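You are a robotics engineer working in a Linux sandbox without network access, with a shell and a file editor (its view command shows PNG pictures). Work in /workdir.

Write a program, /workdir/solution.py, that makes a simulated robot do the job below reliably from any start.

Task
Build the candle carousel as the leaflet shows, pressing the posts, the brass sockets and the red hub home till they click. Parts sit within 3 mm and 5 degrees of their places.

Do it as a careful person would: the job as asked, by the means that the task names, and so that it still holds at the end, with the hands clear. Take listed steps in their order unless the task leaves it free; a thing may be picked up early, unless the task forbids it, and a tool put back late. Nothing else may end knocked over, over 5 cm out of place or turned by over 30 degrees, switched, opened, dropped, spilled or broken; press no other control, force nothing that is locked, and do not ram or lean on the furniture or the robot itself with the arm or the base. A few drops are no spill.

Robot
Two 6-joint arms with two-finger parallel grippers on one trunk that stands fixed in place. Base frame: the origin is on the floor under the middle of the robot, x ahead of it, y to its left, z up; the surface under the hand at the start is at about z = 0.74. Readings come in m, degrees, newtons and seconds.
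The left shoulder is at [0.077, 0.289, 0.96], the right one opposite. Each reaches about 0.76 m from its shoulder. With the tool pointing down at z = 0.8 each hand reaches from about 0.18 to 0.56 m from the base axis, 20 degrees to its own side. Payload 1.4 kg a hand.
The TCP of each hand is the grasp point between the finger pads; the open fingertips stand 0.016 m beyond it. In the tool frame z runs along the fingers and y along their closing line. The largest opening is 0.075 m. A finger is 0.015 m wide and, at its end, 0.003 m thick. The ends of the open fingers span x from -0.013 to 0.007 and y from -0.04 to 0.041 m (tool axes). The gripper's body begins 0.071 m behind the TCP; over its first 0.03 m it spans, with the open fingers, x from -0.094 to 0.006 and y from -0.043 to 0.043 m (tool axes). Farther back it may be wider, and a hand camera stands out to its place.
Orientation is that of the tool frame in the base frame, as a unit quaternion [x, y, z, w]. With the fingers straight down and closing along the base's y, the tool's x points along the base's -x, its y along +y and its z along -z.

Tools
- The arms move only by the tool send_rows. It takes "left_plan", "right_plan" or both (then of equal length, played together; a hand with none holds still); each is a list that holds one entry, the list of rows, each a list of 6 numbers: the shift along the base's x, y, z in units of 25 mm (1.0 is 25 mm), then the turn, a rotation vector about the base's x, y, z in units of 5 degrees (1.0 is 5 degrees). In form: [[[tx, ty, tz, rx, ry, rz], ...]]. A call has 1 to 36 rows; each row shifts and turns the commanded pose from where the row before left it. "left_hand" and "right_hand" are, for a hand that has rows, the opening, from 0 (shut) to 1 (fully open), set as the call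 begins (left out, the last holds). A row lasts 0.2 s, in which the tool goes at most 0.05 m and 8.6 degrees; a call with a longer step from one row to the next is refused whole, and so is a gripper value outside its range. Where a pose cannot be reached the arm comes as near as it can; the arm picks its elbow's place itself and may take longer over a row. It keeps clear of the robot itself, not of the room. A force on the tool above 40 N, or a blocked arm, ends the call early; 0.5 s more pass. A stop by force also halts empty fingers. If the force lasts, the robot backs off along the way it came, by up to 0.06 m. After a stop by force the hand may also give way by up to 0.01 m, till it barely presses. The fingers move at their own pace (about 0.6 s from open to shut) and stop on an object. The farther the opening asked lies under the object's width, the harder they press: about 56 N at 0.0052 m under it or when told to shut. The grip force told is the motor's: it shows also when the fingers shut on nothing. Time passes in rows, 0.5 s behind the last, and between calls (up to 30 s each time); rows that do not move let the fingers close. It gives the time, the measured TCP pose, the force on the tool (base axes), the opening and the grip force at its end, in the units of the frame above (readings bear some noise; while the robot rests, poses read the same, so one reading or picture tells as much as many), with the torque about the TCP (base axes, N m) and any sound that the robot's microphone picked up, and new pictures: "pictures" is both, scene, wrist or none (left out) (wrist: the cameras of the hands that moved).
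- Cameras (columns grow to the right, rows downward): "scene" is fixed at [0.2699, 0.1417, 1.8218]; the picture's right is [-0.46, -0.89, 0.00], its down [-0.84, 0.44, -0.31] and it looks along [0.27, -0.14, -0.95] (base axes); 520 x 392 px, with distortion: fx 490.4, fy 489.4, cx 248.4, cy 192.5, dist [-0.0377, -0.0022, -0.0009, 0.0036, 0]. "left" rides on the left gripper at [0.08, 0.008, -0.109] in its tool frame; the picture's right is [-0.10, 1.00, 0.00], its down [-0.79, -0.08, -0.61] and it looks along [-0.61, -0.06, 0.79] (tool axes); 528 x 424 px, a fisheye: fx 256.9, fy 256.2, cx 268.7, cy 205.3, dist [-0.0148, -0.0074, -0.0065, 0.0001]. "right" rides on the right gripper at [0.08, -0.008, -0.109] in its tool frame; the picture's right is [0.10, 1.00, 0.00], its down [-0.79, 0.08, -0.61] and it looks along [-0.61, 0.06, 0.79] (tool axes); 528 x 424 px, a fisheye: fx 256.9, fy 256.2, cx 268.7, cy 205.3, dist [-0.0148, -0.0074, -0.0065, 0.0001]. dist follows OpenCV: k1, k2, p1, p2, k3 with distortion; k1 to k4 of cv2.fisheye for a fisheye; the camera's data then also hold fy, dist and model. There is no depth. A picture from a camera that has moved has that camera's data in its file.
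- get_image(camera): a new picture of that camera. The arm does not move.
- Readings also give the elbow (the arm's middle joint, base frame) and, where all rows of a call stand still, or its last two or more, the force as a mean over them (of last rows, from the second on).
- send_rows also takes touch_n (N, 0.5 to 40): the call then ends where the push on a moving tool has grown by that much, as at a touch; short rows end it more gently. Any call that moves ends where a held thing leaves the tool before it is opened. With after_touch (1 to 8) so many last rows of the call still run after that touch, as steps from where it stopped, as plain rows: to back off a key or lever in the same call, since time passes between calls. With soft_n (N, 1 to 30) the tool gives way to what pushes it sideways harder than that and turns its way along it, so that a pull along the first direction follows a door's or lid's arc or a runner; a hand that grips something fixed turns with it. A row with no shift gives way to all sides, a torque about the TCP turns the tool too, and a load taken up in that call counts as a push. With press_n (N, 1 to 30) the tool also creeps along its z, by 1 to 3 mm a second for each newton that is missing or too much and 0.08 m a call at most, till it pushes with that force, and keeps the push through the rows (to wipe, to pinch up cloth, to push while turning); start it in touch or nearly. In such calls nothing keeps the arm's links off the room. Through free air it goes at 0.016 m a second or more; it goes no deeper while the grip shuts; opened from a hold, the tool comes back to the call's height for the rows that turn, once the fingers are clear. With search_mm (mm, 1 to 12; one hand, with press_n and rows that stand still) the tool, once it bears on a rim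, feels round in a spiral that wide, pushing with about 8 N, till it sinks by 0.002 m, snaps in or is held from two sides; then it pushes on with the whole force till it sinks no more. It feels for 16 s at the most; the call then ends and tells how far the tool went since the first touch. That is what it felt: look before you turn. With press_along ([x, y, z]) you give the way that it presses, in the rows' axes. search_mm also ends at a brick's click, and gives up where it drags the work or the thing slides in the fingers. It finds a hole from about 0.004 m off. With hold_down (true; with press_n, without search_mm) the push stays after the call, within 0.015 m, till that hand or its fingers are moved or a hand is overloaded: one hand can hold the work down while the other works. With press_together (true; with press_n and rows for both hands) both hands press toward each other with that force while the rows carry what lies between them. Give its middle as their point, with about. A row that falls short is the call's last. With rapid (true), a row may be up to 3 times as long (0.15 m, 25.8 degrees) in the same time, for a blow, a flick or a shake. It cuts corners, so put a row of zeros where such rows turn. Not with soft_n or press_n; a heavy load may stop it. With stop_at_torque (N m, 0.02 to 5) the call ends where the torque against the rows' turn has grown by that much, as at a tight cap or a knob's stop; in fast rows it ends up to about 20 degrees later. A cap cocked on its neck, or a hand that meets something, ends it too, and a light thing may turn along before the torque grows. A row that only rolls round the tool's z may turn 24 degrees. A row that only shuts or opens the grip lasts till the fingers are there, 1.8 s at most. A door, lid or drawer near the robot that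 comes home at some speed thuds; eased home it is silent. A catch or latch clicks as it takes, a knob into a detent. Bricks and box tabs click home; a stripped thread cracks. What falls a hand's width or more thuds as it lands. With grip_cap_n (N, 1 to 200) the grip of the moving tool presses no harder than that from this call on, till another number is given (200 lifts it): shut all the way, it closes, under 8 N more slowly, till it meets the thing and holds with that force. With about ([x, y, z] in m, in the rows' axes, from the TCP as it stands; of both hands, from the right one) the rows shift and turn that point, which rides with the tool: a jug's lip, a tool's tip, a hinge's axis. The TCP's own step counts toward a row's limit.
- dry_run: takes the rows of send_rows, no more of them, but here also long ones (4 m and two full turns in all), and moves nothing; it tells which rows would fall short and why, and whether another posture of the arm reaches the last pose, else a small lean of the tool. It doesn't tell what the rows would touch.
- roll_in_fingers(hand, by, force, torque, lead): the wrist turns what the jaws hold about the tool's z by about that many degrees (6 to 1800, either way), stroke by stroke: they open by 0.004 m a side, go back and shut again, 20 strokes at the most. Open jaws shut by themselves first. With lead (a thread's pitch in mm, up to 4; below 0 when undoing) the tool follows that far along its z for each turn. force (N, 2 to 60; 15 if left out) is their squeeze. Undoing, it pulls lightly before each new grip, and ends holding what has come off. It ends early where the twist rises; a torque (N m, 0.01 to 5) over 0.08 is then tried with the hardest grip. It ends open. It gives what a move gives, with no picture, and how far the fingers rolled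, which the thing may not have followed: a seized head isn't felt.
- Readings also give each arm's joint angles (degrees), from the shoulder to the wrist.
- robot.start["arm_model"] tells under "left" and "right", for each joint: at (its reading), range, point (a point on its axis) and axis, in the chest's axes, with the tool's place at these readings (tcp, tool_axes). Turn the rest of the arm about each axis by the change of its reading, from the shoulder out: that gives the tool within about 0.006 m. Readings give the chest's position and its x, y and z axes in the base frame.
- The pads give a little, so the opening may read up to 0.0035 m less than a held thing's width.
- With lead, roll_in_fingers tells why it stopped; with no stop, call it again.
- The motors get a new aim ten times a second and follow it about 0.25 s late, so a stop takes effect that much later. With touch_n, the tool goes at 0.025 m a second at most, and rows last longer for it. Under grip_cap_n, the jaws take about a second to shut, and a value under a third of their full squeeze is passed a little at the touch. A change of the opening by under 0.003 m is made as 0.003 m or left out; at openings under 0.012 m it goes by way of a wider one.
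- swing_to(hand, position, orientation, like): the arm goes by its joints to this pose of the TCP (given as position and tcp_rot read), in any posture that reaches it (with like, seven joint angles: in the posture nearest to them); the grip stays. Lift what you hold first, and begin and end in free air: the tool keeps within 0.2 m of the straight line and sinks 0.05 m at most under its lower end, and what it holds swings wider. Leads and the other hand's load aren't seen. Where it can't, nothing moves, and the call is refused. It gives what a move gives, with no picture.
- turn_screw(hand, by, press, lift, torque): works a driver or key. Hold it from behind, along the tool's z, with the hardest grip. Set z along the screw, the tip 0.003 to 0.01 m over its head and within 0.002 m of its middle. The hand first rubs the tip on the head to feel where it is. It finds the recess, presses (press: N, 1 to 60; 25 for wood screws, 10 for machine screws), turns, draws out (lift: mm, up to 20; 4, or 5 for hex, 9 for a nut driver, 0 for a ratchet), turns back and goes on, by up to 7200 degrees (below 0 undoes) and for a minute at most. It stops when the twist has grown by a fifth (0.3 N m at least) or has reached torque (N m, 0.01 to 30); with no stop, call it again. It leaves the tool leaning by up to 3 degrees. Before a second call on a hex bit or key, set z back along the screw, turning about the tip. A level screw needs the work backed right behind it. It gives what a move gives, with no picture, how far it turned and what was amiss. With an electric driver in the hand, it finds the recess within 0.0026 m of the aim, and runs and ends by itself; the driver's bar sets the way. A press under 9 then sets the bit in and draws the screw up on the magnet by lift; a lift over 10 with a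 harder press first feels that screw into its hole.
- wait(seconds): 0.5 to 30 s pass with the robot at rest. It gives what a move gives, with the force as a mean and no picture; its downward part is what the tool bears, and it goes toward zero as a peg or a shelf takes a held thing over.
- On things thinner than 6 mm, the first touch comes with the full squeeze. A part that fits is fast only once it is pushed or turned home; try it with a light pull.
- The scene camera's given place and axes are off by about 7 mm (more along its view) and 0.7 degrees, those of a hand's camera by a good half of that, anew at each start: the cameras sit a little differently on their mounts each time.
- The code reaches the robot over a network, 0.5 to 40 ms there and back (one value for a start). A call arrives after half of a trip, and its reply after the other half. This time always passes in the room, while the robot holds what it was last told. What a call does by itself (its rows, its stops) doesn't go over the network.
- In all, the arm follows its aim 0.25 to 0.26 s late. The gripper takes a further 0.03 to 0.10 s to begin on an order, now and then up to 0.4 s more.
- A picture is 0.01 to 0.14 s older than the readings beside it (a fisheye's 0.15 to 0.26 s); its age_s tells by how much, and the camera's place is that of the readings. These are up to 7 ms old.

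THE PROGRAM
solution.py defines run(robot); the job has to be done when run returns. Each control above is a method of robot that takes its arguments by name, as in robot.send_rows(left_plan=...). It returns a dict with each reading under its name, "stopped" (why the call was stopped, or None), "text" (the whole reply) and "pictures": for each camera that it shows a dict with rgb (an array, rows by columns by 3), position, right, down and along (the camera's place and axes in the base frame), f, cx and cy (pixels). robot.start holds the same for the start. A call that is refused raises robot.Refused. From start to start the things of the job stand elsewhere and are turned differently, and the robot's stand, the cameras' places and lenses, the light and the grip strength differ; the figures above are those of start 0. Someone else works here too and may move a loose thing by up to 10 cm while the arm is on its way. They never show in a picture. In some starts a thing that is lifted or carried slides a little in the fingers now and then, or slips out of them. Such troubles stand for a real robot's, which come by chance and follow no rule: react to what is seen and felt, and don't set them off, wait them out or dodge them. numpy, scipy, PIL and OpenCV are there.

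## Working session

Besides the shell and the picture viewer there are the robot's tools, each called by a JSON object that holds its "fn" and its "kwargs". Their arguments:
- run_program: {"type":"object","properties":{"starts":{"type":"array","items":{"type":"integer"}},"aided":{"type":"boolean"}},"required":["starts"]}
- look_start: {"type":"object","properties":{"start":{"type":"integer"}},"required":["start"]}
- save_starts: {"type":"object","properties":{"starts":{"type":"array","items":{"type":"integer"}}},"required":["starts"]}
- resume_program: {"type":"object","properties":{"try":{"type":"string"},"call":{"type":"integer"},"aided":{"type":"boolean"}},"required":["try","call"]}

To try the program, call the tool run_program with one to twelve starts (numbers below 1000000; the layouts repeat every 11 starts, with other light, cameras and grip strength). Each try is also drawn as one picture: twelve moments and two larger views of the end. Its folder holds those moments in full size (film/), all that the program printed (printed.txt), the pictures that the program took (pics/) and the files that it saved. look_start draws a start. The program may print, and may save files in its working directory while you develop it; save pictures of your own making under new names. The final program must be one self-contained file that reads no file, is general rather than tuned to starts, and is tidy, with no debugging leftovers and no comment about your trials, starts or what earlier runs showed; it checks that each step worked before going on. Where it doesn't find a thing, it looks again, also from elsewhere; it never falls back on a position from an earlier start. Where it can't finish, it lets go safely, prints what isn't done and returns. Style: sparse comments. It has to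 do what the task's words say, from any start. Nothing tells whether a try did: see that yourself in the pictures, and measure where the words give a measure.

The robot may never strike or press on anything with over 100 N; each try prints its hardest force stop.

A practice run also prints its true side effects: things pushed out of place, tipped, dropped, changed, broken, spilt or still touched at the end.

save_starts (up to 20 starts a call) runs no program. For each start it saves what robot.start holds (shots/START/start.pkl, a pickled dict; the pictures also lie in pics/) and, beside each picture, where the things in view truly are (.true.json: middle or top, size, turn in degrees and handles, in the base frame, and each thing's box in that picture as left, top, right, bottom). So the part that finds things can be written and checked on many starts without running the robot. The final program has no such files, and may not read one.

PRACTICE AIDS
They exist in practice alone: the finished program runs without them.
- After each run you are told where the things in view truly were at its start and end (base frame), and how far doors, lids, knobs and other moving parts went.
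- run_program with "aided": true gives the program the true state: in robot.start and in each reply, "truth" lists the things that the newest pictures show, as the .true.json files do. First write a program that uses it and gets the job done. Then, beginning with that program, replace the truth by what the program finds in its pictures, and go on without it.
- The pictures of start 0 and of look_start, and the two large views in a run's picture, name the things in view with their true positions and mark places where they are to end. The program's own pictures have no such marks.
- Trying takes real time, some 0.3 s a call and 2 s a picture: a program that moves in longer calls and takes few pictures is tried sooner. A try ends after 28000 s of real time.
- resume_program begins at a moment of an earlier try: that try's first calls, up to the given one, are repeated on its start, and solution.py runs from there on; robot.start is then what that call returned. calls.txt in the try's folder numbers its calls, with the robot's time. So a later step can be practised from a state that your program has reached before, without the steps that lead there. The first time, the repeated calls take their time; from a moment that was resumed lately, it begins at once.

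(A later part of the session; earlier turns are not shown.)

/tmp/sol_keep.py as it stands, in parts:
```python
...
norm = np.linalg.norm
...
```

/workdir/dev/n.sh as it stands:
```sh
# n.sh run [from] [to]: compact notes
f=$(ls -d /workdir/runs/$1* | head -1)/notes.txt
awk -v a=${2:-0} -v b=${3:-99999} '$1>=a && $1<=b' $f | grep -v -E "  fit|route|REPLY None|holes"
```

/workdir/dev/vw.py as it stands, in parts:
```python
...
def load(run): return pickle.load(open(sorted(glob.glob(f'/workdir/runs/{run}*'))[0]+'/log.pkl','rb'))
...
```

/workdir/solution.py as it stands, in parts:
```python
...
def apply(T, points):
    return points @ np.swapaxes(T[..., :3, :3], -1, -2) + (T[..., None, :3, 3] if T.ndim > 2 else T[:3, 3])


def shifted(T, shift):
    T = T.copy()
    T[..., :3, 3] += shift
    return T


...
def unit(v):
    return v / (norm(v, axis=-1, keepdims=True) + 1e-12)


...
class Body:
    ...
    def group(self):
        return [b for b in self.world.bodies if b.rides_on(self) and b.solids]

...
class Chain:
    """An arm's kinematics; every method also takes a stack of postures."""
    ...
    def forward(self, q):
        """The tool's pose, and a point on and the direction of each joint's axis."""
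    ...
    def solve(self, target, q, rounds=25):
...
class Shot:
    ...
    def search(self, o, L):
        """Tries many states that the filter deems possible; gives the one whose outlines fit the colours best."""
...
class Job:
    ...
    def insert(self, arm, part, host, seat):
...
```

```bash
cd /workdir/dev; cat > t23.py <<'E'
import sys,pickle,glob,numpy as np,re
sys.path.insert(0,'/workdir')
import solution as S
np.set_printoptions(precision=3,suppress=True,linewidth=200)
model,out=pickle.load(open('/workdir/runs/024_start0/dry.pkl','rb'))
import collections
C=collections.Counter()
B=[]
for side,T,d,t,r in out:
    m=re.search(r'\(row (\d+): ([^;]*); short by ([\d.]+) m and ([\d.]+)',t)
    C[m.group(2) if m else 'ok']+=1
    if m and 'body' in m.group(2) and int(m.group(1))>1:
        ch=S.Chain(model[side],np.array([0,0,.96]))
        n=int(m.group(1))-1
        P=S.shifted(T,d*n-S.unit(d)*float(m.group(3)))
        b=np.arctan2(*(P[:2,3]-ch.points[0,:2])[::-1])
        q,ok=ch.solve(P,S.EASY-np.eye(6)[0]*b)
        _,p,a=ch.forward(q)
        cam=S.apply(P,np.array([.08,.008*(1 if side=='left' else -1),-.109]))
        B.append((side,q,P))
        print(side[0],'tcp',P[:3,3],'cam',cam,'j4',p[3],'j5',p[4],(q/S.DEG).round(), m.group(3))
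print(C)
E
python3 t23.py | sort -k1,1 -k4,4n | head -150
```

```text
Counter({"the arm would meet the robot's body": 178, 'ok': 57, 'joint 3 at its end (1 is at the shoulder)': 2})
l tcp [0.239 0.015 0.754] cam [0.206 0.147 0.754] j4 [0.17  0.164 0.934] j5 [0.222 0.1   0.919] [ 51.  31. 158. -62.  73. -13.] 0.006
l tcp [0.304 0.018 0.81 ] cam [0.191 0.08  0.849] j4 [0.223 0.078 1.031] j5 [0.266 0.018 0.991] [ 54.  17. 132.  -3. 106.  23.] 0.004
l tcp [0.317 0.018 0.817] cam [0.188 0.011 0.859] j4 [0.243 0.03  1.048] j5 [ 0.277 -0.02   0.99 ] [ 56.  24. 118.  20. 121.  57.] 0.008
l tcp [0.277 0.026 0.765] cam [0.19  0.104 0.833] j4 [0.239 0.065 1.004] j5 [0.279 0.013 0.951] [ 53.  26. 128.   3.  96.  13.] 0.008
l tcp [0.225 0.043 0.797] cam [0.243 0.177 0.803] j4 [0.199 0.175 0.994] j5 [0.256 0.124 0.959] [ 42.  11. 155. -24.  52. -39.] 0.007
l tcp [0.225 0.044 0.786] cam [0.204 0.122 0.894] j4 [0.241 0.004 1.026] j5 [ 0.262 -0.03   0.953] [ 59.  30. 113.  36.  90. -10.] 0.008
l tcp [0.282 0.049 0.754] cam [0.191 0.103 0.838] j4 [0.269 0.063 0.997] j5 [0.307 0.021 0.935] [ 49.  30. 123.  13.  96.  22.] 0.005
l tcp [0.308 0.051 0.766] cam [0.192 0.107 0.808] j4 [0.226 0.104 0.989] j5 [0.274 0.049 0.948] [ 50.  23. 139. -14. 106.  23.] 0.007
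l tcp [0.31  0.054 0.789] cam [0.192 0.112 0.819] j4 [0.212 0.118 1.002] j5 [0.261 0.059 0.968] [ 50.  17. 143. -18. 108.  21.] 0.004
l tcp [0.3   0.058 0.803] cam [0.186 0.105 0.859] j4 [0.238 0.096 1.036] j5 [0.282 0.045 0.987] [ 49.  16. 133.   6. 104.  27.] 0.003
l tcp [0.23  0.062 0.754] cam [0.229 0.194 0.784] j4 [0.196 0.165 0.971] j5 [0.248 0.113 0.93 ] [ 45.  19. 155. -27.  64. -34.] 0.006
l tcp [0.223 0.063 0.796] cam [0.189 0.138 0.904] j4 [0.244 0.028 1.037] j5 [ 0.266 -0.005  0.964] [ 56.  26. 118.  36.  90.  -4.] 0.005
l tcp [0.287 0.064 0.769] cam [0.191 0.138 0.829] j4 [0.234 0.109 1.003] j5 [0.28  0.059 0.955] [ 48.  20. 138.  -5.  96.  12.] 0.009
l tcp [0.18  0.073 0.871] cam [0.068 0.123 0.929] j4 [0.134 0.11  1.108] j5 [0.156 0.052 1.052] [ 69.  -9. 139.  30. 111.  45.] 0.009
l tcp [0.251 0.078 0.75 ] cam [0.186 0.172 0.822] j4 [0.222 0.114 0.99 ] j5 [0.263 0.066 0.935] [ 49.  21. 141.  -4.  89.  -2.] 0.006
l tcp [0.323 0.082 0.824] cam [0.19  0.105 0.834] j4 [0.197 0.129 1.023] j5 [0.246 0.069 0.991] [ 51.   9. 146. -15. 122.  33.] 0.004
l tcp [0.297 0.085 0.764] cam [0.192 0.135 0.833] j4 [0.255 0.113 1.003] j5 [0.301 0.069 0.948] [ 44.  22. 135.   2.  99.  21.] 0.005
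l tcp [0.235 0.094 0.775] cam [0.192 0.202 0.845] j4 [0.207 0.135 1.015] j5 [0.25  0.088 0.96 ] [ 48.  11. 146.   1.  84. -15.] 0.009
l tcp [0.173 0.109 0.922] cam [0.133 0.237 0.939] j4 [0.109 0.235 1.121] j5 [0.158 0.171 1.097] [ 53. -46. 155.  26.  78. -12.] 0.006
l tcp [0.297 0.114 0.766] cam [0.19  0.186 0.81 ] j4 [0.213 0.171 0.989] j5 [0.27  0.123 0.95 ] [ 40.  15. 152. -22.  95.   8.] 0.009
l tcp [0.237 0.149 0.785] cam [0.188 0.264 0.836] j4 [0.187 0.212 1.015] j5 [0.244 0.172 0.968] [ 35.  -2. 161.  -8.  76. -25.] 0.009
l tcp [0.223 0.166 0.771] cam [0.185 0.245 0.875] j4 [0.236 0.141 1.014] j5 [0.269 0.111 0.943] [ 42.  14. 142.  20.  89. -17.] 0.004
l tcp [0.3   0.168 0.75 ] cam [0.167 0.18  0.767] j4 [0.175 0.202 0.954] j5 [0.234 0.151 0.922] [ 41.  22. 164. -46. 117.  29.] 0.005
l tcp [0.322 0.171 0.798] cam [0.191 0.203 0.808] j4 [0.18  0.219 0.99 ] j5 [0.248 0.174 0.968] [ 34.   6. 165. -38. 108.  16.] 0.006
l tcp [0.287 0.182 0.781] cam [0.177 0.165 0.858] j4 [0.259 0.188 1.024] j5 [0.308 0.161 0.962] [ 29.  11. 144.  11. 103.  41.] 0.004
l tcp [0.28  0.201 0.764] cam [0.189 0.261 0.845] j4 [0.255 0.213 1.007] j5 [0.309 0.189 0.948] [ 24.  12. 149.   3.  88.  -5.] 0.008
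l tcp [ 0.209 -0.055  0.856] cam [0.19  0.079 0.864] j4 [0.164 0.094 1.044] j5 [0.2   0.02  1.026] [ 63.   7. 142. -18.  78. -10.] 0.008
l tcp [ 0.21  -0.028  0.852] cam [0.223 0.058 0.956] j4 [ 0.206 -0.059  1.094] j5 [ 0.223 -0.099  1.022] [ 68.  30.  95.  51.  89. -26.] 0.008
l tcp [0.323 0.212 0.84 ] cam [0.189 0.214 0.861] j4 [0.193 0.231 1.045] j5 [0.263 0.195 1.015] [ 27. -12. 159.  -8. 111.  22.] 0.007
l tcp [0.21  0.214 0.803] cam [0.107 0.229 0.89 ] j4 [0.199 0.221 1.048] j5 [0.247 0.194 0.984] [ 29. -10. 157.  21.  96.  25.] 0.004
l tcp [ 0.216 -0.061  0.839] cam [0.19  0.06  0.893] j4 [0.188 0.016 1.069] j5 [ 0.218 -0.049  1.025] [ 66.  18. 120.  12.  86.  -7.] 0.008
l tcp [0.285 0.221 0.809] cam [0.175 0.279 0.863] j4 [0.209 0.251 1.039] j5 [0.277 0.229 0.995] [ 18.  -8. 158.   0.  87.  -5.] 0.006
l tcp [ 0.227 -0.046  0.769] cam [0.255 0.086 0.777] j4 [0.213 0.091 0.965] j5 [0.26  0.028 0.934] [ 54.  29. 139. -28.  57. -33.] 0.008
l tcp [ 0.232 -0.07   0.765] cam [0.218 0.053 0.821] j4 [0.208 0.004 0.997] j5 [ 0.24  -0.058  0.951] [ 63.  32. 119.   0.  82. -14.] 0.003
l tcp [ 0.233 -0.008  0.795] cam [0.217 0.096 0.88 ] j4 [0.224 0.008 1.039] j5 [ 0.251 -0.041  0.977] [ 61.  26. 116.  23.  86. -16.] 0.005
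l tcp [ 0.233 -0.022  0.749] cam [0.222 0.113 0.741] j4 [0.181 0.14  0.92 ] j5 [0.231 0.074 0.908] [ 53.  37. 152. -62.  66. -17.] 0.009
l tcp [ 0.233 -0.127  0.743] cam [0.255 0.001 0.781] j4 [ 0.222 -0.025  0.964] j5 [ 0.255 -0.091  0.923] [ 64.  42. 111.  -6.  71. -27.] 0.004
l tcp [ 0.233 -0.145  0.761] cam [ 0.222 -0.01   0.768] j4 [0.195 0.006 0.949] j5 [ 0.23  -0.068  0.931] [ 65.  40. 122. -31.  77. -11.] 0.008
l tcp [ 0.237 -0.028  0.764] cam [0.185 0.07  0.841] j4 [0.22  0.003 1.005] j5 [ 0.249 -0.051  0.948] [ 62.  32. 117.  12.  91.   4.] 0.007
l tcp [0.239 0.239 0.844] cam [0.114 0.226 0.892] j4 [0.158 0.247 1.073] j5 [0.218 0.214 1.025] [ 29. -30. 161.  22. 109.  33.] 0.008
l tcp [0.319 0.242 0.785] cam [0.19  0.234 0.824] j4 [0.215 0.247 1.006] j5 [0.286 0.224 0.967] [ 19.   4. 160. -18. 105.  21.] 0.007
l tcp [ 0.249 -0.012  0.747] cam [0.181 0.039 0.852] j4 [ 0.28  -0.029  0.989] j5 [ 0.303 -0.064  0.916] [ 56.  44. 100.  34.  91.  25.] 0.008
l tcp [0.322 0.254 0.76 ] cam [0.187 0.258 0.777] j4 [0.181 0.266 0.959] j5 [0.258 0.243 0.935] [ 16.  19. 170. -54. 103.  12.] 0.009
l tcp [0.276 0.264 0.808] cam [0.166 0.208 0.864] j4 [0.214 0.25  1.044] j5 [0.274 0.23  0.989] [ 18.  -8. 157.  11. 111.  44.] 0.005
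l tcp [0.318 0.267 0.815] cam [0.191 0.229 0.841] j4 [0.202 0.253 1.027] j5 [0.274 0.229 0.99 ] [ 18.  -7. 161. -10. 115.  30.] 0.009
l tcp [0.299 0.272 0.793] cam [0.191 0.203 0.836] j4 [0.224 0.246 1.023] j5 [0.286 0.225 0.969] [ 18.   0. 156.   1. 118.  49.] 0.006
l tcp [ 0.286 -0.097  0.856] cam [ 0.189 -0.002  0.858] j4 [0.183 0.024 1.04 ] j5 [ 0.217 -0.051  1.022] [ 66.  21. 124. -15. 110.  16.] 0.004
l tcp [0.292 0.289 0.794] cam [0.189 0.201 0.791] j4 [0.188 0.226 0.995] j5 [0.244 0.194 0.941] [ 30.   5. 164. -11. 142.  63.] 0.004
l tcp [0.277 0.292 0.799] cam [0.19  0.189 0.811] j4 [0.209 0.222 1.015] j5 [0.254 0.197 0.949] [ 28.   1. 158.  11. 138.  77.] 0.007
l tcp [0.247 0.309 0.821] cam [0.181 0.425 0.845] j4 [0.198 0.375 1.046] j5 [0.237 0.397 0.975] [-29. -10. 157.  29.  47. -84.] 0.004
l tcp [ 0.314 -0.029  0.766] cam [0.19  0.023 0.784] j4 [0.207 0.04  0.971] j5 [ 0.245 -0.027  0.937] [ 60.  32. 128. -19. 118.  31.] 0.003
l tcp [0.265 0.314 0.744] cam [0.182 0.325 0.851] j4 [0.302 0.312 0.986] j5 [0.343 0.315 0.913] [ -3.  22. 143.  14.  90.  -5.] 0.005
l tcp [0.297 0.319 0.78 ] cam [0.192 0.389 0.829] j4 [0.222 0.338 1.011] j5 [0.287 0.353 0.96 ] [-13.   2. 159.  -6.  69. -38.] 0.01
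l tcp [0.235 0.322 0.906] cam [0.134 0.311 0.995] j4 [0.227 0.321 1.15 ] j5 [0.281 0.328 1.086] [ -7. -22. 138.  51.  91.   3.] 0.008
l tcp [0.286 0.323 0.746] cam [0.192 0.381 0.825] j4 [0.257 0.325 0.99 ] j5 [0.314 0.332 0.928] [ -7.  15. 153.  -2.  80. -34.] 0.006
l tcp [0.277 0.326 0.745] cam [0.187 0.341 0.846] j4 [0.297 0.324 0.988] j5 [0.343 0.328 0.918] [ -6.  21. 143.  11.  89. -10.] 0.005
l tcp [0.281 0.338 0.773] cam [0.191 0.269 0.846] j4 [0.245 0.323 1.015] j5 [0.305 0.331 0.956] [ -7.   5. 154.   3. 102.  33.] 0.004
l tcp [0.311 0.344 0.746] cam [0.19  0.356 0.804] j4 [0.239 0.338 0.979] j5 [0.306 0.353 0.931] [-12.  16. 157. -20.  84. -12.] 0.007
l tcp [0.281 0.359 0.767] cam [0.19  0.265 0.803] j4 [0.201 0.306 0.991] j5 [0.271 0.309 0.944] [ -2.   5. 166. -19. 117.  40.] 0.003
l tcp [0.265 0.363 0.878] cam [0.142 0.341 0.93 ] j4 [0.182 0.34  1.106] j5 [0.25  0.362 1.063] [-18. -29. 153.  26.  88.  -4.] 0.006
l tcp [0.275 0.374 0.788] cam [0.19  0.287 0.849] j4 [0.224 0.34  1.025] j5 [0.287 0.355 0.971] [-14.  -1. 157.   2. 105.  33.] 0.003
l tcp [0.293 0.39  0.825] cam [0.19  0.305 0.85 ] j4 [0.187 0.325 1.034] j5 [0.263 0.34  1.001] [-11. -14. 164.  -8. 111.  25.] 0.008
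l tcp [0.279 0.396 0.751] cam [0.19  0.306 0.799] j4 [0.21  0.345 0.98 ] j5 [0.277 0.366 0.934] [-17.  12. 163. -24. 107.  28.] 0.008
l tcp [0.245 0.428 0.8  ] cam [0.186 0.307 0.811] j4 [0.167 0.328 1.003] j5 [0.239 0.347 0.965] [-15.  -8. 172. -19. 127.  41.] 0.004
l tcp [0.302 0.435 0.775] cam [0.191 0.36  0.794] j4 [0.186 0.36  0.975] j5 [0.258 0.394 0.951] [-25.  11. 167. -43.  99.   9.] 0.007
l tcp [0.311 0.484 0.812] cam [0.191 0.422 0.817] j4 [0.177 0.395 0.996] j5 [0.241 0.447 0.981] [-39.   5. 163. -39.  83.  -5.] 0.003
l tcp [0.268 0.492 0.754] cam [0.188 0.434 0.846] j4 [0.268 0.491 0.998] j5 [0.306 0.526 0.932] [-43.  25. 132.  12.  90.  -2.] 0.008
r tcp [0.238 0.001 0.781] cam [ 0.203 -0.121  0.828] j4 [ 0.198 -0.084  1.006] j5 [ 0.237 -0.022  0.965] [ 57.  19. 138. -10.  83. -11.] 0.007
r tcp [0.289 0.004 0.774] cam [ 0.19  -0.088  0.781] j4 [ 0.182 -0.107  0.962] j5 [ 0.226 -0.038  0.943] [ 58.  26. 146. -41. 104.  12.] 0.008
r tcp [0.294 0.008 0.799] cam [ 0.19  -0.07   0.837] j4 [ 0.216 -0.063  1.018] j5 [ 0.257 -0.001  0.98 ] [ 57.  21. 131.  -7. 104.  19.] 0.008
r tcp [0.287 0.013 0.763] cam [ 0.19  -0.044  0.838] j4 [ 0.261 -0.012  1.005] j5 [0.295 0.037 0.946] [ 55.  34. 113.  15.  99.  27.] 0.006
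r tcp [0.321 0.028 0.783] cam [0.192 0.003 0.816] j4 [ 0.232 -0.01   1.006] j5 [0.267 0.049 0.958] [ 59.  32. 117.   4. 120.  45.] 0.006
r tcp [0.299 0.033 0.763] cam [0.193 0.001 0.841] j4 [0.278 0.016 1.007] j5 [0.31  0.062 0.944] [ 55.  39. 103.  24. 103.  42.] 0.005
r tcp [0.226 0.034 0.745] cam [ 0.195 -0.046  0.849] j4 [0.241 0.063 0.987] j5 [0.26  0.101 0.915] [64. 46. 97. 35. 90.  0.] 0.005
r tcp [0.279 0.048 0.781] cam [ 0.17  -0.03   0.761] j4 [ 0.148 -0.077  0.938] j5 [0.179 0.    0.931] [ 68.  34. 143. -54. 122.  19.] 0.004
r tcp [0.324 0.049 0.861] cam [0.189 0.047 0.847] j4 [0.188 0.02  1.047] j5 [0.215 0.086 1.002] [ 68.  27. 112.  11. 145.  55.] 0.009
r tcp [0.315 0.052 0.76 ] cam [0.192 0.029 0.81 ] j4 [0.252 0.023 0.993] j5 [0.284 0.078 0.938] [ 59.  40. 106.  13. 115.  48.] 0.005
r tcp [0.318 0.053 0.727] cam [ 0.222 -0.041  0.717] j4 [ 0.197 -0.077  0.893] j5 [ 0.24  -0.006  0.886] [ 58.  47. 136. -59. 105.   9.] 0.008
r tcp [0.276 0.056 0.76 ] cam [ 0.168 -0.024  0.75 ] j4 [ 0.156 -0.062  0.931] j5 [0.187 0.015 0.917] [ 68.  37. 139. -48. 119.  20.] 0.005
r tcp [0.231 0.066 0.766] cam [ 0.183 -0.03   0.85 ] j4 [0.221 0.045 1.01 ] j5 [0.246 0.098 0.949] [ 65.  38. 104.  22.  92.   6.] 0.006
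r tcp [0.288 0.107 0.805] cam [0.189 0.018 0.829] j4 [0.203 0.012 1.013] j5 [0.236 0.083 0.982] [ 65.  32. 115.  -7. 108.  20.] 0.005
r tcp [ 0.188 -0.24   0.903] cam [ 0.063 -0.189  0.907] j4 [ 0.098 -0.184  1.113] j5 [ 0.106 -0.158  1.034] [ 72. -32. 152.  69. 142. 102.] 0.008
r tcp [ 0.188 -0.4    0.828] cam [ 0.105 -0.373  0.931] j4 [ 0.214 -0.411  1.071] j5 [ 0.25  -0.436  1.   ] [-36.  -7. 148.  36.  89. -12.] 0.008
r tcp [ 0.203 -0.02   0.874] cam [ 0.193 -0.155  0.871] j4 [ 0.153 -0.176  1.052] j5 [ 0.203 -0.111  1.036] [ 53. -12. 157. -16.  66. -18.] 0.005
r tcp [ 0.207 -0.265  0.844] cam [ 0.147 -0.349  0.932] j4 [ 0.197 -0.264  1.089] j5 [ 0.248 -0.25   1.023] [ 15. -23. 154.  39.  83. -35.] 0.003
r tcp [ 0.208 -0.099  0.823] cam [ 0.127 -0.161  0.912] j4 [ 0.205 -0.107  1.067] j5 [ 0.237 -0.064  1.003] [ 53.   5. 137.  26.  94.  20.] 0.006
r tcp [ 0.208 -0.126  0.783] cam [ 0.144 -0.181  0.89 ] j4 [ 0.237 -0.106  1.025] j5 [ 0.266 -0.075  0.953] [ 48.  16. 136.  26.  90.  12.] 0.003
r tcp [ 0.214 -0.239  0.84 ] cam [ 0.182 -0.344  0.919] j4 [ 0.196 -0.253  1.084] j5 [ 0.247 -0.235  1.02 ] [ 19. -22. 154.  36.  76. -49.] 0.005
r tcp [ 0.224 -0.287  0.805] cam [ 0.127 -0.285  0.9  ] j4 [ 0.228 -0.29   1.05 ] j5 [ 0.279 -0.287  0.983] [  4.  -8. 155.  24.  92.   9.] 0.006
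r tcp [ 0.229 -0.014  0.804] cam [ 0.237 -0.147  0.829] j4 [ 0.201 -0.129  1.015] j5 [ 0.249 -0.071  0.978] [ 50.  11. 146. -13.  64. -31.] 0.007
r tcp [ 0.229 -0.106  0.747] cam [ 0.194 -0.195  0.842] j4 [ 0.23  -0.098  0.991] j5 [ 0.262 -0.059  0.924] [ 50.  24. 137.  11.  88. -14.] 0.007
r tcp [ 0.229 -0.208  0.846] cam [ 0.137 -0.256  0.933] j4 [ 0.218 -0.214  1.09 ] j5 [ 0.266 -0.187  1.027] [ 29. -13. 147.  32.  91.   5.] 0.005
r tcp [ 0.229 -0.37   0.803] cam [ 0.122 -0.351  0.884] j4 [ 0.202 -0.36   1.046] j5 [ 0.257 -0.383  0.987] [-23. -11. 158.  16.  87.  -8.] 0.004
r tcp [ 0.231 -0.42   0.75 ] cam [ 0.106 -0.455  0.79 ] j4 [ 0.154 -0.415  0.98 ] j5 [ 0.192 -0.463  0.923] [-51.  11. 165. -14.  58. -58.] 0.007
r tcp [ 0.232 -0.107  0.78 ] cam [ 0.223 -0.213  0.864] j4 [ 0.22  -0.121  1.024] j5 [ 0.257 -0.08   0.96 ] [ 48.  13. 141.  13.  82. -32.] 0.007
r tcp [ 0.232 -0.401  0.805] cam [ 0.124 -0.473  0.844] j4 [ 0.168 -0.426  1.038] j5 [ 0.201 -0.463  0.97 ] [-49.  -6. 156.  21.  54. -76.] 0.007
r tcp [ 0.234 -0.343  0.799] cam [ 0.146 -0.265  0.866] j4 [ 0.191 -0.32   1.038] j5 [ 0.252 -0.33   0.982] [ -9. -15. 163.  12. 104.  35.] 0.005
r tcp [ 0.236 -0.122  0.798] cam [ 0.119 -0.113  0.866] j4 [ 0.2  -0.13  1.04] j5 [ 0.235 -0.088  0.976] [ 50.   6. 144.  17. 110.  57.] 0.006
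r tcp [ 0.236 -0.123  0.743] cam [ 0.199 -0.252  0.76 ] j4 [ 0.167 -0.232  0.947] j5 [ 0.232 -0.191  0.915] [ 32.  25. 170. -54.  63. -29.] 0.004
r tcp [ 0.237 -0.289  0.879] cam [ 0.14  -0.325  0.967] j4 [ 0.225 -0.289  1.124] j5 [ 0.28  -0.285  1.06 ] [  4. -21. 144.  44.  87. -12.] 0.008
r tcp [ 0.238 -0.381  0.886] cam [ 0.13  -0.299  0.894] j4 [ 0.109 -0.308  1.077] j5 [ 0.189 -0.32   1.054] [ -9. -57. 167.  24. 114.  21.] 0.006
r tcp [ 0.239 -0.105  0.815] cam [ 0.214 -0.237  0.8  ] j4 [ 0.159 -0.249  0.985] j5 [ 0.232 -0.212  0.966] [ 27.   2. 173. -44.  49. -30.] 0.006
r tcp [ 0.24  -0.037  0.762] cam [ 0.192 -0.158  0.798] j4 [ 0.184 -0.135  0.978] j5 [ 0.229 -0.074  0.944] [ 53.  19. 151. -28.  83.  -9.] 0.003
r tcp [ 0.24  -0.042  0.784] cam [ 0.211 -0.174  0.776] j4 [ 0.166 -0.195  0.955] j5 [ 0.225 -0.136  0.943] [ 45.  22. 165. -60.  66. -17.] 0.007
r tcp [ 0.24  -0.279  0.898] cam [ 0.139 -0.323  0.977] j4 [ 0.208 -0.285  1.141] j5 [ 0.268 -0.278  1.082] [  6. -26. 143.  46.  86. -13.] 0.005
r tcp [ 0.241 -0.126  0.765] cam [ 0.185 -0.245  0.795] j4 [ 0.168 -0.22   0.978] j5 [ 0.23  -0.174  0.944] [ 37.  10. 168. -36.  74. -19.] 0.005
r tcp [ 0.243 -0.44   0.73 ] cam [ 0.188 -0.342  0.804] j4 [ 0.217 -0.411  0.972] j5 [ 0.267 -0.447  0.914] [-35.  19. 155. -12. 100.  28.] 0.008
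r tcp [ 0.246 -0.061  0.776] cam [ 0.178 -0.179  0.774] j4 [ 0.147 -0.199  0.951] j5 [ 0.201 -0.135  0.94 ] [ 49.  23. 168. -65.  84.  -4.] 0.008
r tcp [ 0.247 -0.441  0.81 ] cam [ 0.188 -0.325  0.846] j4 [ 0.186 -0.362  1.031] j5 [ 0.25  -0.394  0.988] [-26. -10. 162.  -3. 113.  33.] 0.006
r tcp [ 0.25  -0.406  0.769] cam [ 0.16  -0.373  0.864] j4 [ 0.257 -0.409  1.013] j5 [ 0.301 -0.433  0.946] [-29.  13. 145.  13.  89.  -4.] 0.009
r tcp [ 0.252 -0.38   0.869] cam [ 0.118 -0.4    0.874] j4 [ 0.116 -0.356  1.064] j5 [ 0.171 -0.41   1.032] [-45. -42. 167.  15.  53. -36.] 0.006
r tcp [ 0.253 -0.354  0.765] cam [ 0.172 -0.441  0.829] j4 [ 0.218 -0.37   1.007] j5 [ 0.266 -0.391  0.941] [-24.   5. 158.   7.  67. -65.] 0.003
r tcp [ 0.254 -0.175  0.777] cam [ 0.155 -0.205  0.864] j4 [ 0.245 -0.183  1.021] j5 [ 0.291 -0.154  0.957] [ 32.  10. 146.  12.  95.  20.] 0.004
r tcp [ 0.254 -0.219  0.844] cam [ 0.127 -0.242  0.884] j4 [ 0.155 -0.246  1.065] j5 [ 0.22  -0.21   1.026] [ 29. -29. 163.  13. 103.  19.] 0.005
r tcp [ 0.255 -0.235  0.752] cam [ 0.173 -0.233  0.86 ] j4 [ 0.295 -0.24   0.993] j5 [ 0.334 -0.23   0.92 ] [ 14.  20. 142.  17.  90.  21.] 0.008
r tcp [ 0.258 -0.17   0.766] cam [ 0.172 -0.131  0.863] j4 [ 0.272 -0.182  1.011] j5 [ 0.311 -0.161  0.94 ] [ 29.  16. 141.  18.  97.  58.] 0.006
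r tcp [ 0.258 -0.33   0.889] cam [ 0.152 -0.298  0.967] j4 [ 0.224 -0.322  1.131] j5 [ 0.285 -0.33   1.073] [ -8. -21. 142.  41.  94.  12.] 0.004
r tcp [ 0.258 -0.453  0.757] cam [ 0.179 -0.406  0.857] j4 [ 0.273 -0.464  1.   ] j5 [ 0.311 -0.492  0.931] [-38.  22. 135.  16.  90.  -2.] 0.004
r tcp [ 0.26  -0.049  0.749] cam [ 0.179 -0.073  0.855] j4 [ 0.295 -0.043  0.991] j5 [ 0.323 -0.012  0.919] [ 48.  36. 114.  28.  91.  36.] 0.006
r tcp [ 0.26  -0.169  0.762] cam [ 0.188 -0.273  0.808] j4 [ 0.191 -0.231  0.987] j5 [ 0.255 -0.197  0.945] [ 28.   8. 164. -24.  77. -20.] 0.009
r tcp [ 0.26  -0.182  0.745] cam [ 0.181 -0.206  0.852] j4 [ 0.299 -0.175  0.986] j5 [ 0.335 -0.156  0.913] [ 28.  25. 136.  18.  90.  16.] 0.003
r tcp [ 0.26  -0.222  0.736] cam [ 0.188 -0.176  0.841] j4 [ 0.286 -0.244  0.979] j5 [ 0.327 -0.234  0.906] [ 14.  22. 145.  11.  92.  52.] 0.008
r tcp [ 0.265 -0.43   0.738] cam [ 0.188 -0.378  0.837] j4 [ 0.276 -0.44   0.982] j5 [ 0.316 -0.466  0.914] [-33.  25. 139.  10.  91.   6.] 0.005
r tcp [ 0.266 -0.312  0.747] cam [ 0.184 -0.28   0.85 ] j4 [ 0.289 -0.325  0.99 ] j5 [ 0.333 -0.329  0.92 ] [ -6.  19. 145.  12.  92.  20.] 0.003
r tcp [ 0.268 -0.068  0.739] cam [ 0.19  -0.141  0.822] j4 [ 0.252 -0.085  0.982] j5 [ 0.291 -0.041  0.922] [ 48.  29. 131.   5.  93.   9.] 0.005
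r tcp [ 0.268 -0.166  0.797] cam [ 0.188 -0.26   0.853] j4 [ 0.208 -0.214  1.029] j5 [ 0.269 -0.179  0.982] [ 30.  -2. 156.  -2.  82. -14.] 0.005
r tcp [ 0.271 -0.019  0.742] cam [ 0.186 -0.031  0.846] j4 [ 0.305 -0.02   0.984] j5 [0.332 0.012 0.911] [ 49.  41. 108.  30.  92.  46.] 0.005
r tcp [ 0.271 -0.412  0.838] cam [ 0.19  -0.304  0.843] j4 [ 0.166 -0.318  1.031] j5 [ 0.243 -0.331  1.002] [-10. -21. 169.  -9. 125.  33.] 0.007
r tcp [ 0.272 -0.32   0.757] cam [ 0.182 -0.291  0.854] j4 [ 0.28  -0.327  1.002] j5 [ 0.329 -0.333  0.934] [ -7.  15. 147.  11.  92.  16.] 0.005
r tcp [ 0.272 -0.386  0.751] cam [ 0.185 -0.354  0.849] j4 [ 0.285 -0.393  0.995] j5 [ 0.33  -0.411  0.926] [-22.  20. 142.  11.  90.   3.] 0.006
r tcp [ 0.274 -0.268  0.744] cam [ 0.19  -0.208  0.832] j4 [ 0.266 -0.273  0.99 ] j5 [ 0.316 -0.266  0.923] [  7.  16. 151.   4. 100.  47.] 0.008
r tcp [ 0.275 -0.127  0.754] cam [ 0.189 -0.218  0.807] j4 [ 0.21  -0.183  0.983] j5 [ 0.266 -0.139  0.94 ] [ 38.  15. 155. -21.  88.  -4.] 0.004
r tcp [ 0.275 -0.404  0.739] cam [ 0.19  -0.313  0.793] j4 [ 0.214 -0.356  0.971] j5 [ 0.279 -0.38   0.923] [-20.  16. 161. -25. 105.  27.] 0.008
r tcp [ 0.277 -0.064  0.812] cam [ 0.153 -0.071  0.867] j4 [ 0.219 -0.083  1.049] j5 [ 0.255 -0.034  0.991] [ 54.  13. 132.  16. 114.  50.] 0.006
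r tcp [ 0.278 -0.036  0.76 ] cam [ 0.191 -0.095  0.845] j4 [ 0.268 -0.049  1.004] j5 [ 0.303 -0.006  0.941] [ 50.  30. 120.  16.  95.  20.] 0.007
r tcp [ 0.281 -0.275  0.755] cam [ 0.168 -0.201  0.77 ] j4 [ 0.18  -0.234  0.968] j5 [ 0.238 -0.202  0.916] [ 29.  15. 168. -27. 132.  56.] 0.007
r tcp [ 0.281 -0.293  0.748] cam [ 0.161 -0.232  0.763] j4 [ 0.163 -0.261  0.954] j5 [ 0.232 -0.235  0.915] [ 21.  21. 174. -49. 125.  40.] 0.006
r tcp [ 0.282 -0.09   0.759] cam [ 0.191 -0.137  0.848] j4 [ 0.276 -0.098  1.004] j5 [ 0.315 -0.061  0.939] [ 43.  26. 128.  14.  94.  20.] 0.005
r tcp [ 0.282 -0.347  0.923] cam [ 0.153 -0.309  0.938] j4 [ 0.141 -0.309  1.119] j5 [ 0.222 -0.319  1.097] [ -7. -46. 155.  24. 100.   9.] 0.008
r tcp [ 0.287 -0.069  0.75 ] cam [ 0.192 -0.135  0.82 ] j4 [ 0.249 -0.101  0.989] j5 [ 0.293 -0.054  0.935] [ 47.  25. 134.  -2.  96.  15.] 0.009
r tcp [ 0.293 -0.284  0.797] cam [ 0.175 -0.272  0.864] j4 [ 0.235 -0.282  1.035] j5 [ 0.301 -0.276  0.983] [  6.  -2. 155.   4.  96.  14.] 0.008
r tcp [ 0.294 -0.105  0.788] cam [ 0.191 -0.192  0.801] j4 [ 0.176 -0.198  0.981] j5 [ 0.237 -0.144  0.961] [ 41.  11. 163. -43.  93.   3.] 0.003
r tcp [ 0.295 -0.259  0.856] cam [ 0.16  -0.255  0.87 ] j4 [ 0.152 -0.268  1.052] j5 [ 0.227 -0.242  1.028] [ 19. -31. 167.  -1. 108.  17.] 0.005
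r tcp [ 0.297 -0.028  0.785] cam [ 0.17  -0.071  0.765] j4 [ 0.15  -0.114  0.948] j5 [ 0.186 -0.039  0.932] [ 64.  28. 151. -51. 132.  28.] 0.003
r tcp [ 0.297 -0.155  0.767] cam [ 0.162 -0.162  0.752] j4 [ 0.141 -0.197  0.938] j5 [ 0.191 -0.133  0.917] [ 52.  29. 169. -65. 133.  33.] 0.008
r tcp [ 0.298 -0.422  0.713] cam [ 0.189 -0.414  0.792] j4 [ 0.27  -0.411  0.956] j5 [ 0.323 -0.439  0.897] [-28.  29. 144. -10.  84. -18.] 0.005
r tcp [ 0.299 -0.034  0.785] cam [ 0.191 -0.098  0.836] j4 [ 0.232 -0.085  1.014] j5 [ 0.276 -0.03   0.969] [ 51.  20. 133.  -3. 103.  21.] 0.003
r tcp [ 0.301 -0.007  0.753] cam [ 0.192 -0.025  0.832] j4 [ 0.281 -0.02   0.997] j5 [0.315 0.023 0.934] [ 52.  36. 112.  19. 103.  45.] 0.009
r tcp [ 0.301 -0.297  0.766] cam [ 0.191 -0.37   0.8  ] j4 [ 0.201 -0.326  0.985] j5 [ 0.272 -0.339  0.943] [-10.   8. 166. -25.  66. -33.] 0.005
```

```bash
cd /workdir/dev
sh n.sh 023_start32 | awk '/STEP 4/{f=1} f' | cut -c1-200 | head -60; tail -5 ../runs/023_start32/tb.txt; echo; tail -22 ../runs/023_start41/notes.txt | cut -c1-220
```

```text
201 STEP 4 tree cpu 56 wall 465
201 present [-108.9 131.1]
201 spin 131 90 12.8 2.53
212 spun [-0.00 -0.00 0.00 -0.00 0.00 -0.00]
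212 present [173.6 53.6]
212 spin 53.6 11.1 12.9 2.63
212 plan tree 8 5.82 3.42
222 grip miss [-0.32 -0.73 -0.25 -0.13 0.02 0.02]
224 width 0.0223 51
226 in hand [-0.00 0.17 0.06 0.76 -0.60 0.00] 0.684
226 aim [2.0]
226 watch 2.81 74 1020
234 hover [-4.1 -6.1 -6.5 -0.3 -0.3 7.2] 4.7
239 hover [-1.4 -0.1 -2.2 1.2 -1.2 7.5] 1.08
240 aligned [-0.2 -0.1 0.7 1.3 -1.6 7.2] -1.04
241 dip [2.2 2.3 8.2 2.1 -2.2 7.2]
242 down [1.0 -1.8 1.9 -0.2 -0.1 -0.5]
242 seated [1.0 -1.8 1.9 -0.2 -0.1 -0.5] [0.51 0.28 0.28 0.80 -0.68 -0.01]
247 placed tree [-0.5 1.0 -3.8 0.9 0.2 -0.0] 0.833 [414.7 -17.1 768.3]
247 STEP 5 tree cpu 69 wall 557
247 present [166.5]
247 spin 166 126 13 2.27
    self.look(arm.side, host)
    ~~~~~~~~~^^^^^^^^^^^^^^^^
  File "solution.py", line 1225, in look
    raise Trouble(f'the {root.kind} is not where it was')
<run_path>.Trouble: the base is not where it was

705 wiggle [-0.2 0.9 14.1 -1.1 -1.6 -0.1]
706 REPLY None {'stops so far': 2}
706 down [-0.5 0.8 -2.0 0.2 0.2 -0.0]
707 REPLY None {'stops so far': 2}
707 seated [0.15 1.12 -0.27 0.28 -0.02 0.05] [0.80 0.10 -1.37 0.59 -0.40 -0.47]
708 REPLY None {'stops so far': 2}
709 REPLY None {'stops so far': 2}
710 REPLY None {'stops so far': 2}
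711   fit left base:0.89/26 turn:0.83/38 hub:0.84/237 bar:0.86/69 post:0.83/25 cand:0.81/22 cand:0.89/21 tree:0.20/2 tree:0.88/30 sock:0.77/10 sock:0.52/23 vane:0.90/113 vane:0.73/81 s2.1
712   fit right base:0.92/48 turn:0.71/96 hub:0.71/105 bar:0.79/106 post:0.79/28 post:0.77/46 cand:0.89/24 cand:0.91/5 tree:0.74/29 tree:0.81/33 tree:0.83/34 sock:0.52/7 sock:0.72/18 vane:0.70/25 vane:0.71/75 s2.3
712 placed vane [-0.62 0.07 -0.32 -0.40 0.83 -0.38] 0.709 [454.9 -15.6 939.6]
712 STEP 16 vane cpu 148 wall 1487
712 present [-114.3 -174.3 125.7 65.7]
712 spin 65.7 88.1 22.4 3.24
712 route 2 0 1
713 REPLY None {'stops so far': 2}
714 REPLY None {'stops so far': 2}
715 REPLY None {'stops so far': 2}
715 route 2 0 1
716 REPLY None {'stops so far': 2}
717   fit left base:0.02/13 turn:0.04/19 hub:0.11/237 bar:0.15/68 post:0.14/43 cand:0.06/14 cand:0.09/21 tree:0.06/16 sock:0.00/2 vane:0.13/96 vane:0.27/101 s2.0
717   fit left base:0.06/10 turn:0.12/7 hub:0.13/242 bar:0.36/55 post:0.57/40 cand:0.24/18 cand:0.34/17 tree:0.00/10 vane:0.22/120 vane:0.43/114 s2.3
```

```bash
cd /workdir/dev; cat v2.py; cat > t24.py <<'E'
# jumps in truth positions of things (by name order), to spot outside moves
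import sys,pickle,glob,numpy as np
np.set_printoptions(precision=3,suppress=True,linewidth=200)
for d in sorted(glob.glob('/workdir/runs/'+sys.argv[1]+'*')):
    log=pickle.load(open(d+'/log.pkl','rb'))
    last={}
    for i,(n,k,rep) in enumerate(log):
        for t in rep.get('truth') or []:
            if t['name'] in sys.argv[2].split(','):
                c=np.array(t['centre']); nm=t['name']
                if nm in last and (np.linalg.norm(c-last[nm][0])>float(sys.argv[3])*1e-3 or abs((t['yaw']-last[nm][1]+180)%360-180)>float(sys.argv[4])):
                    print(d[-11:],nm,last[nm][2],i,last[nm][0],c,last[nm][1],t['yaw'],t.get('tilt'))
                last[nm]=c,t['yaw'],i
E
python3 - <<'E'
import pickle
log=pickle.load(open('/workdir/runs/023_start32/log.pkl','rb'))
print([(t['name']) for t in log[0][2]['truth']]); print(log[0][2]['truth'][0])
E
```

```text
from rp import *
def zoom(r,call,point=None,half=30,scale=6,wire=True,gamma=0.8):
    P=next(t for t in r.S if t[0]>=call)[4]; bodies=r.state(call,after=True); sh=r.shot(call); J=r.job
    if len(r.S[0])<10: J.world.P=P.astype(float); sh.match(bodies)
    held=[b for b in J.world.bodies if b.parent in J.arms.values() and b.kind in KINDS]
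    if not held and point is None: point=J.world.focus
    p=point if point is not None else apply(held[0].pose(),UP*KINDS[held[0].kind].tip*0.3)
    if callable(p): p=p(J)
    uv=np.round(sh.project(p[None])[0][0]).astype(int)
    rgb=np.pad(r.rgb(call),((half,half),(half,half),(0,0))); uv=np.clip(uv,0,[527,423])
    im=rgb[uv[1]:uv[1]+2*half,uv[0]:uv[0]+2*half]
    im=cv2.resize(((im/255.)**gamma*255).astype(np.uint8),None,fx=scale,fy=scale,interpolation=cv2.INTER_CUBIC)
    o=sh.outline([b for b in J.world.bodies if b.solids and b.present() and b.kind not in('hand','finger','fence')],2.0)
    if o is not None and wire:
        off,m=sh.edges(o); w=(m*np.exp(-0.5*(off/0.9)**2)).sum(0)
        for u,a,pl in zip(o['uv'],w,o['plain']):
            cv2.circle(im,tuple(int(v) for v in np.round((u-uv+half+0.5)*scale-0.5)),1,(0,255,255) if a>0.08 else (0,0,255) if pl else (255,0,255),-1)
    return im
if __name__=='__main__':
    r=Replay(sys.argv[1]); calls=[int(c) for c in sys.argv[2].split(',')]; half=int(sys.argv[3]) if len(sys.argv)>3 else 30
    sheet([zoom(r,c,half=half,scale=180/half) for c in calls],cols=4,flip=True,labels=calls)
['carousel base', 'turntable', 'fir tree', 'small candle', 'fir tree', 'small candle', 'fir tree', 'small candle', 'cross bar', 'vane', 'vane', 'vane', 'vane', 'vane', 'vane', 'turned post']
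{'name': 'carousel base', 'centre': [0.496, -0.037, 0.765], 'size': [0.224, 0.224, 0.05], 'yaw': -92.0, 'tilt': 0, 'foot_top_z': [0.74, 0.79]}
```

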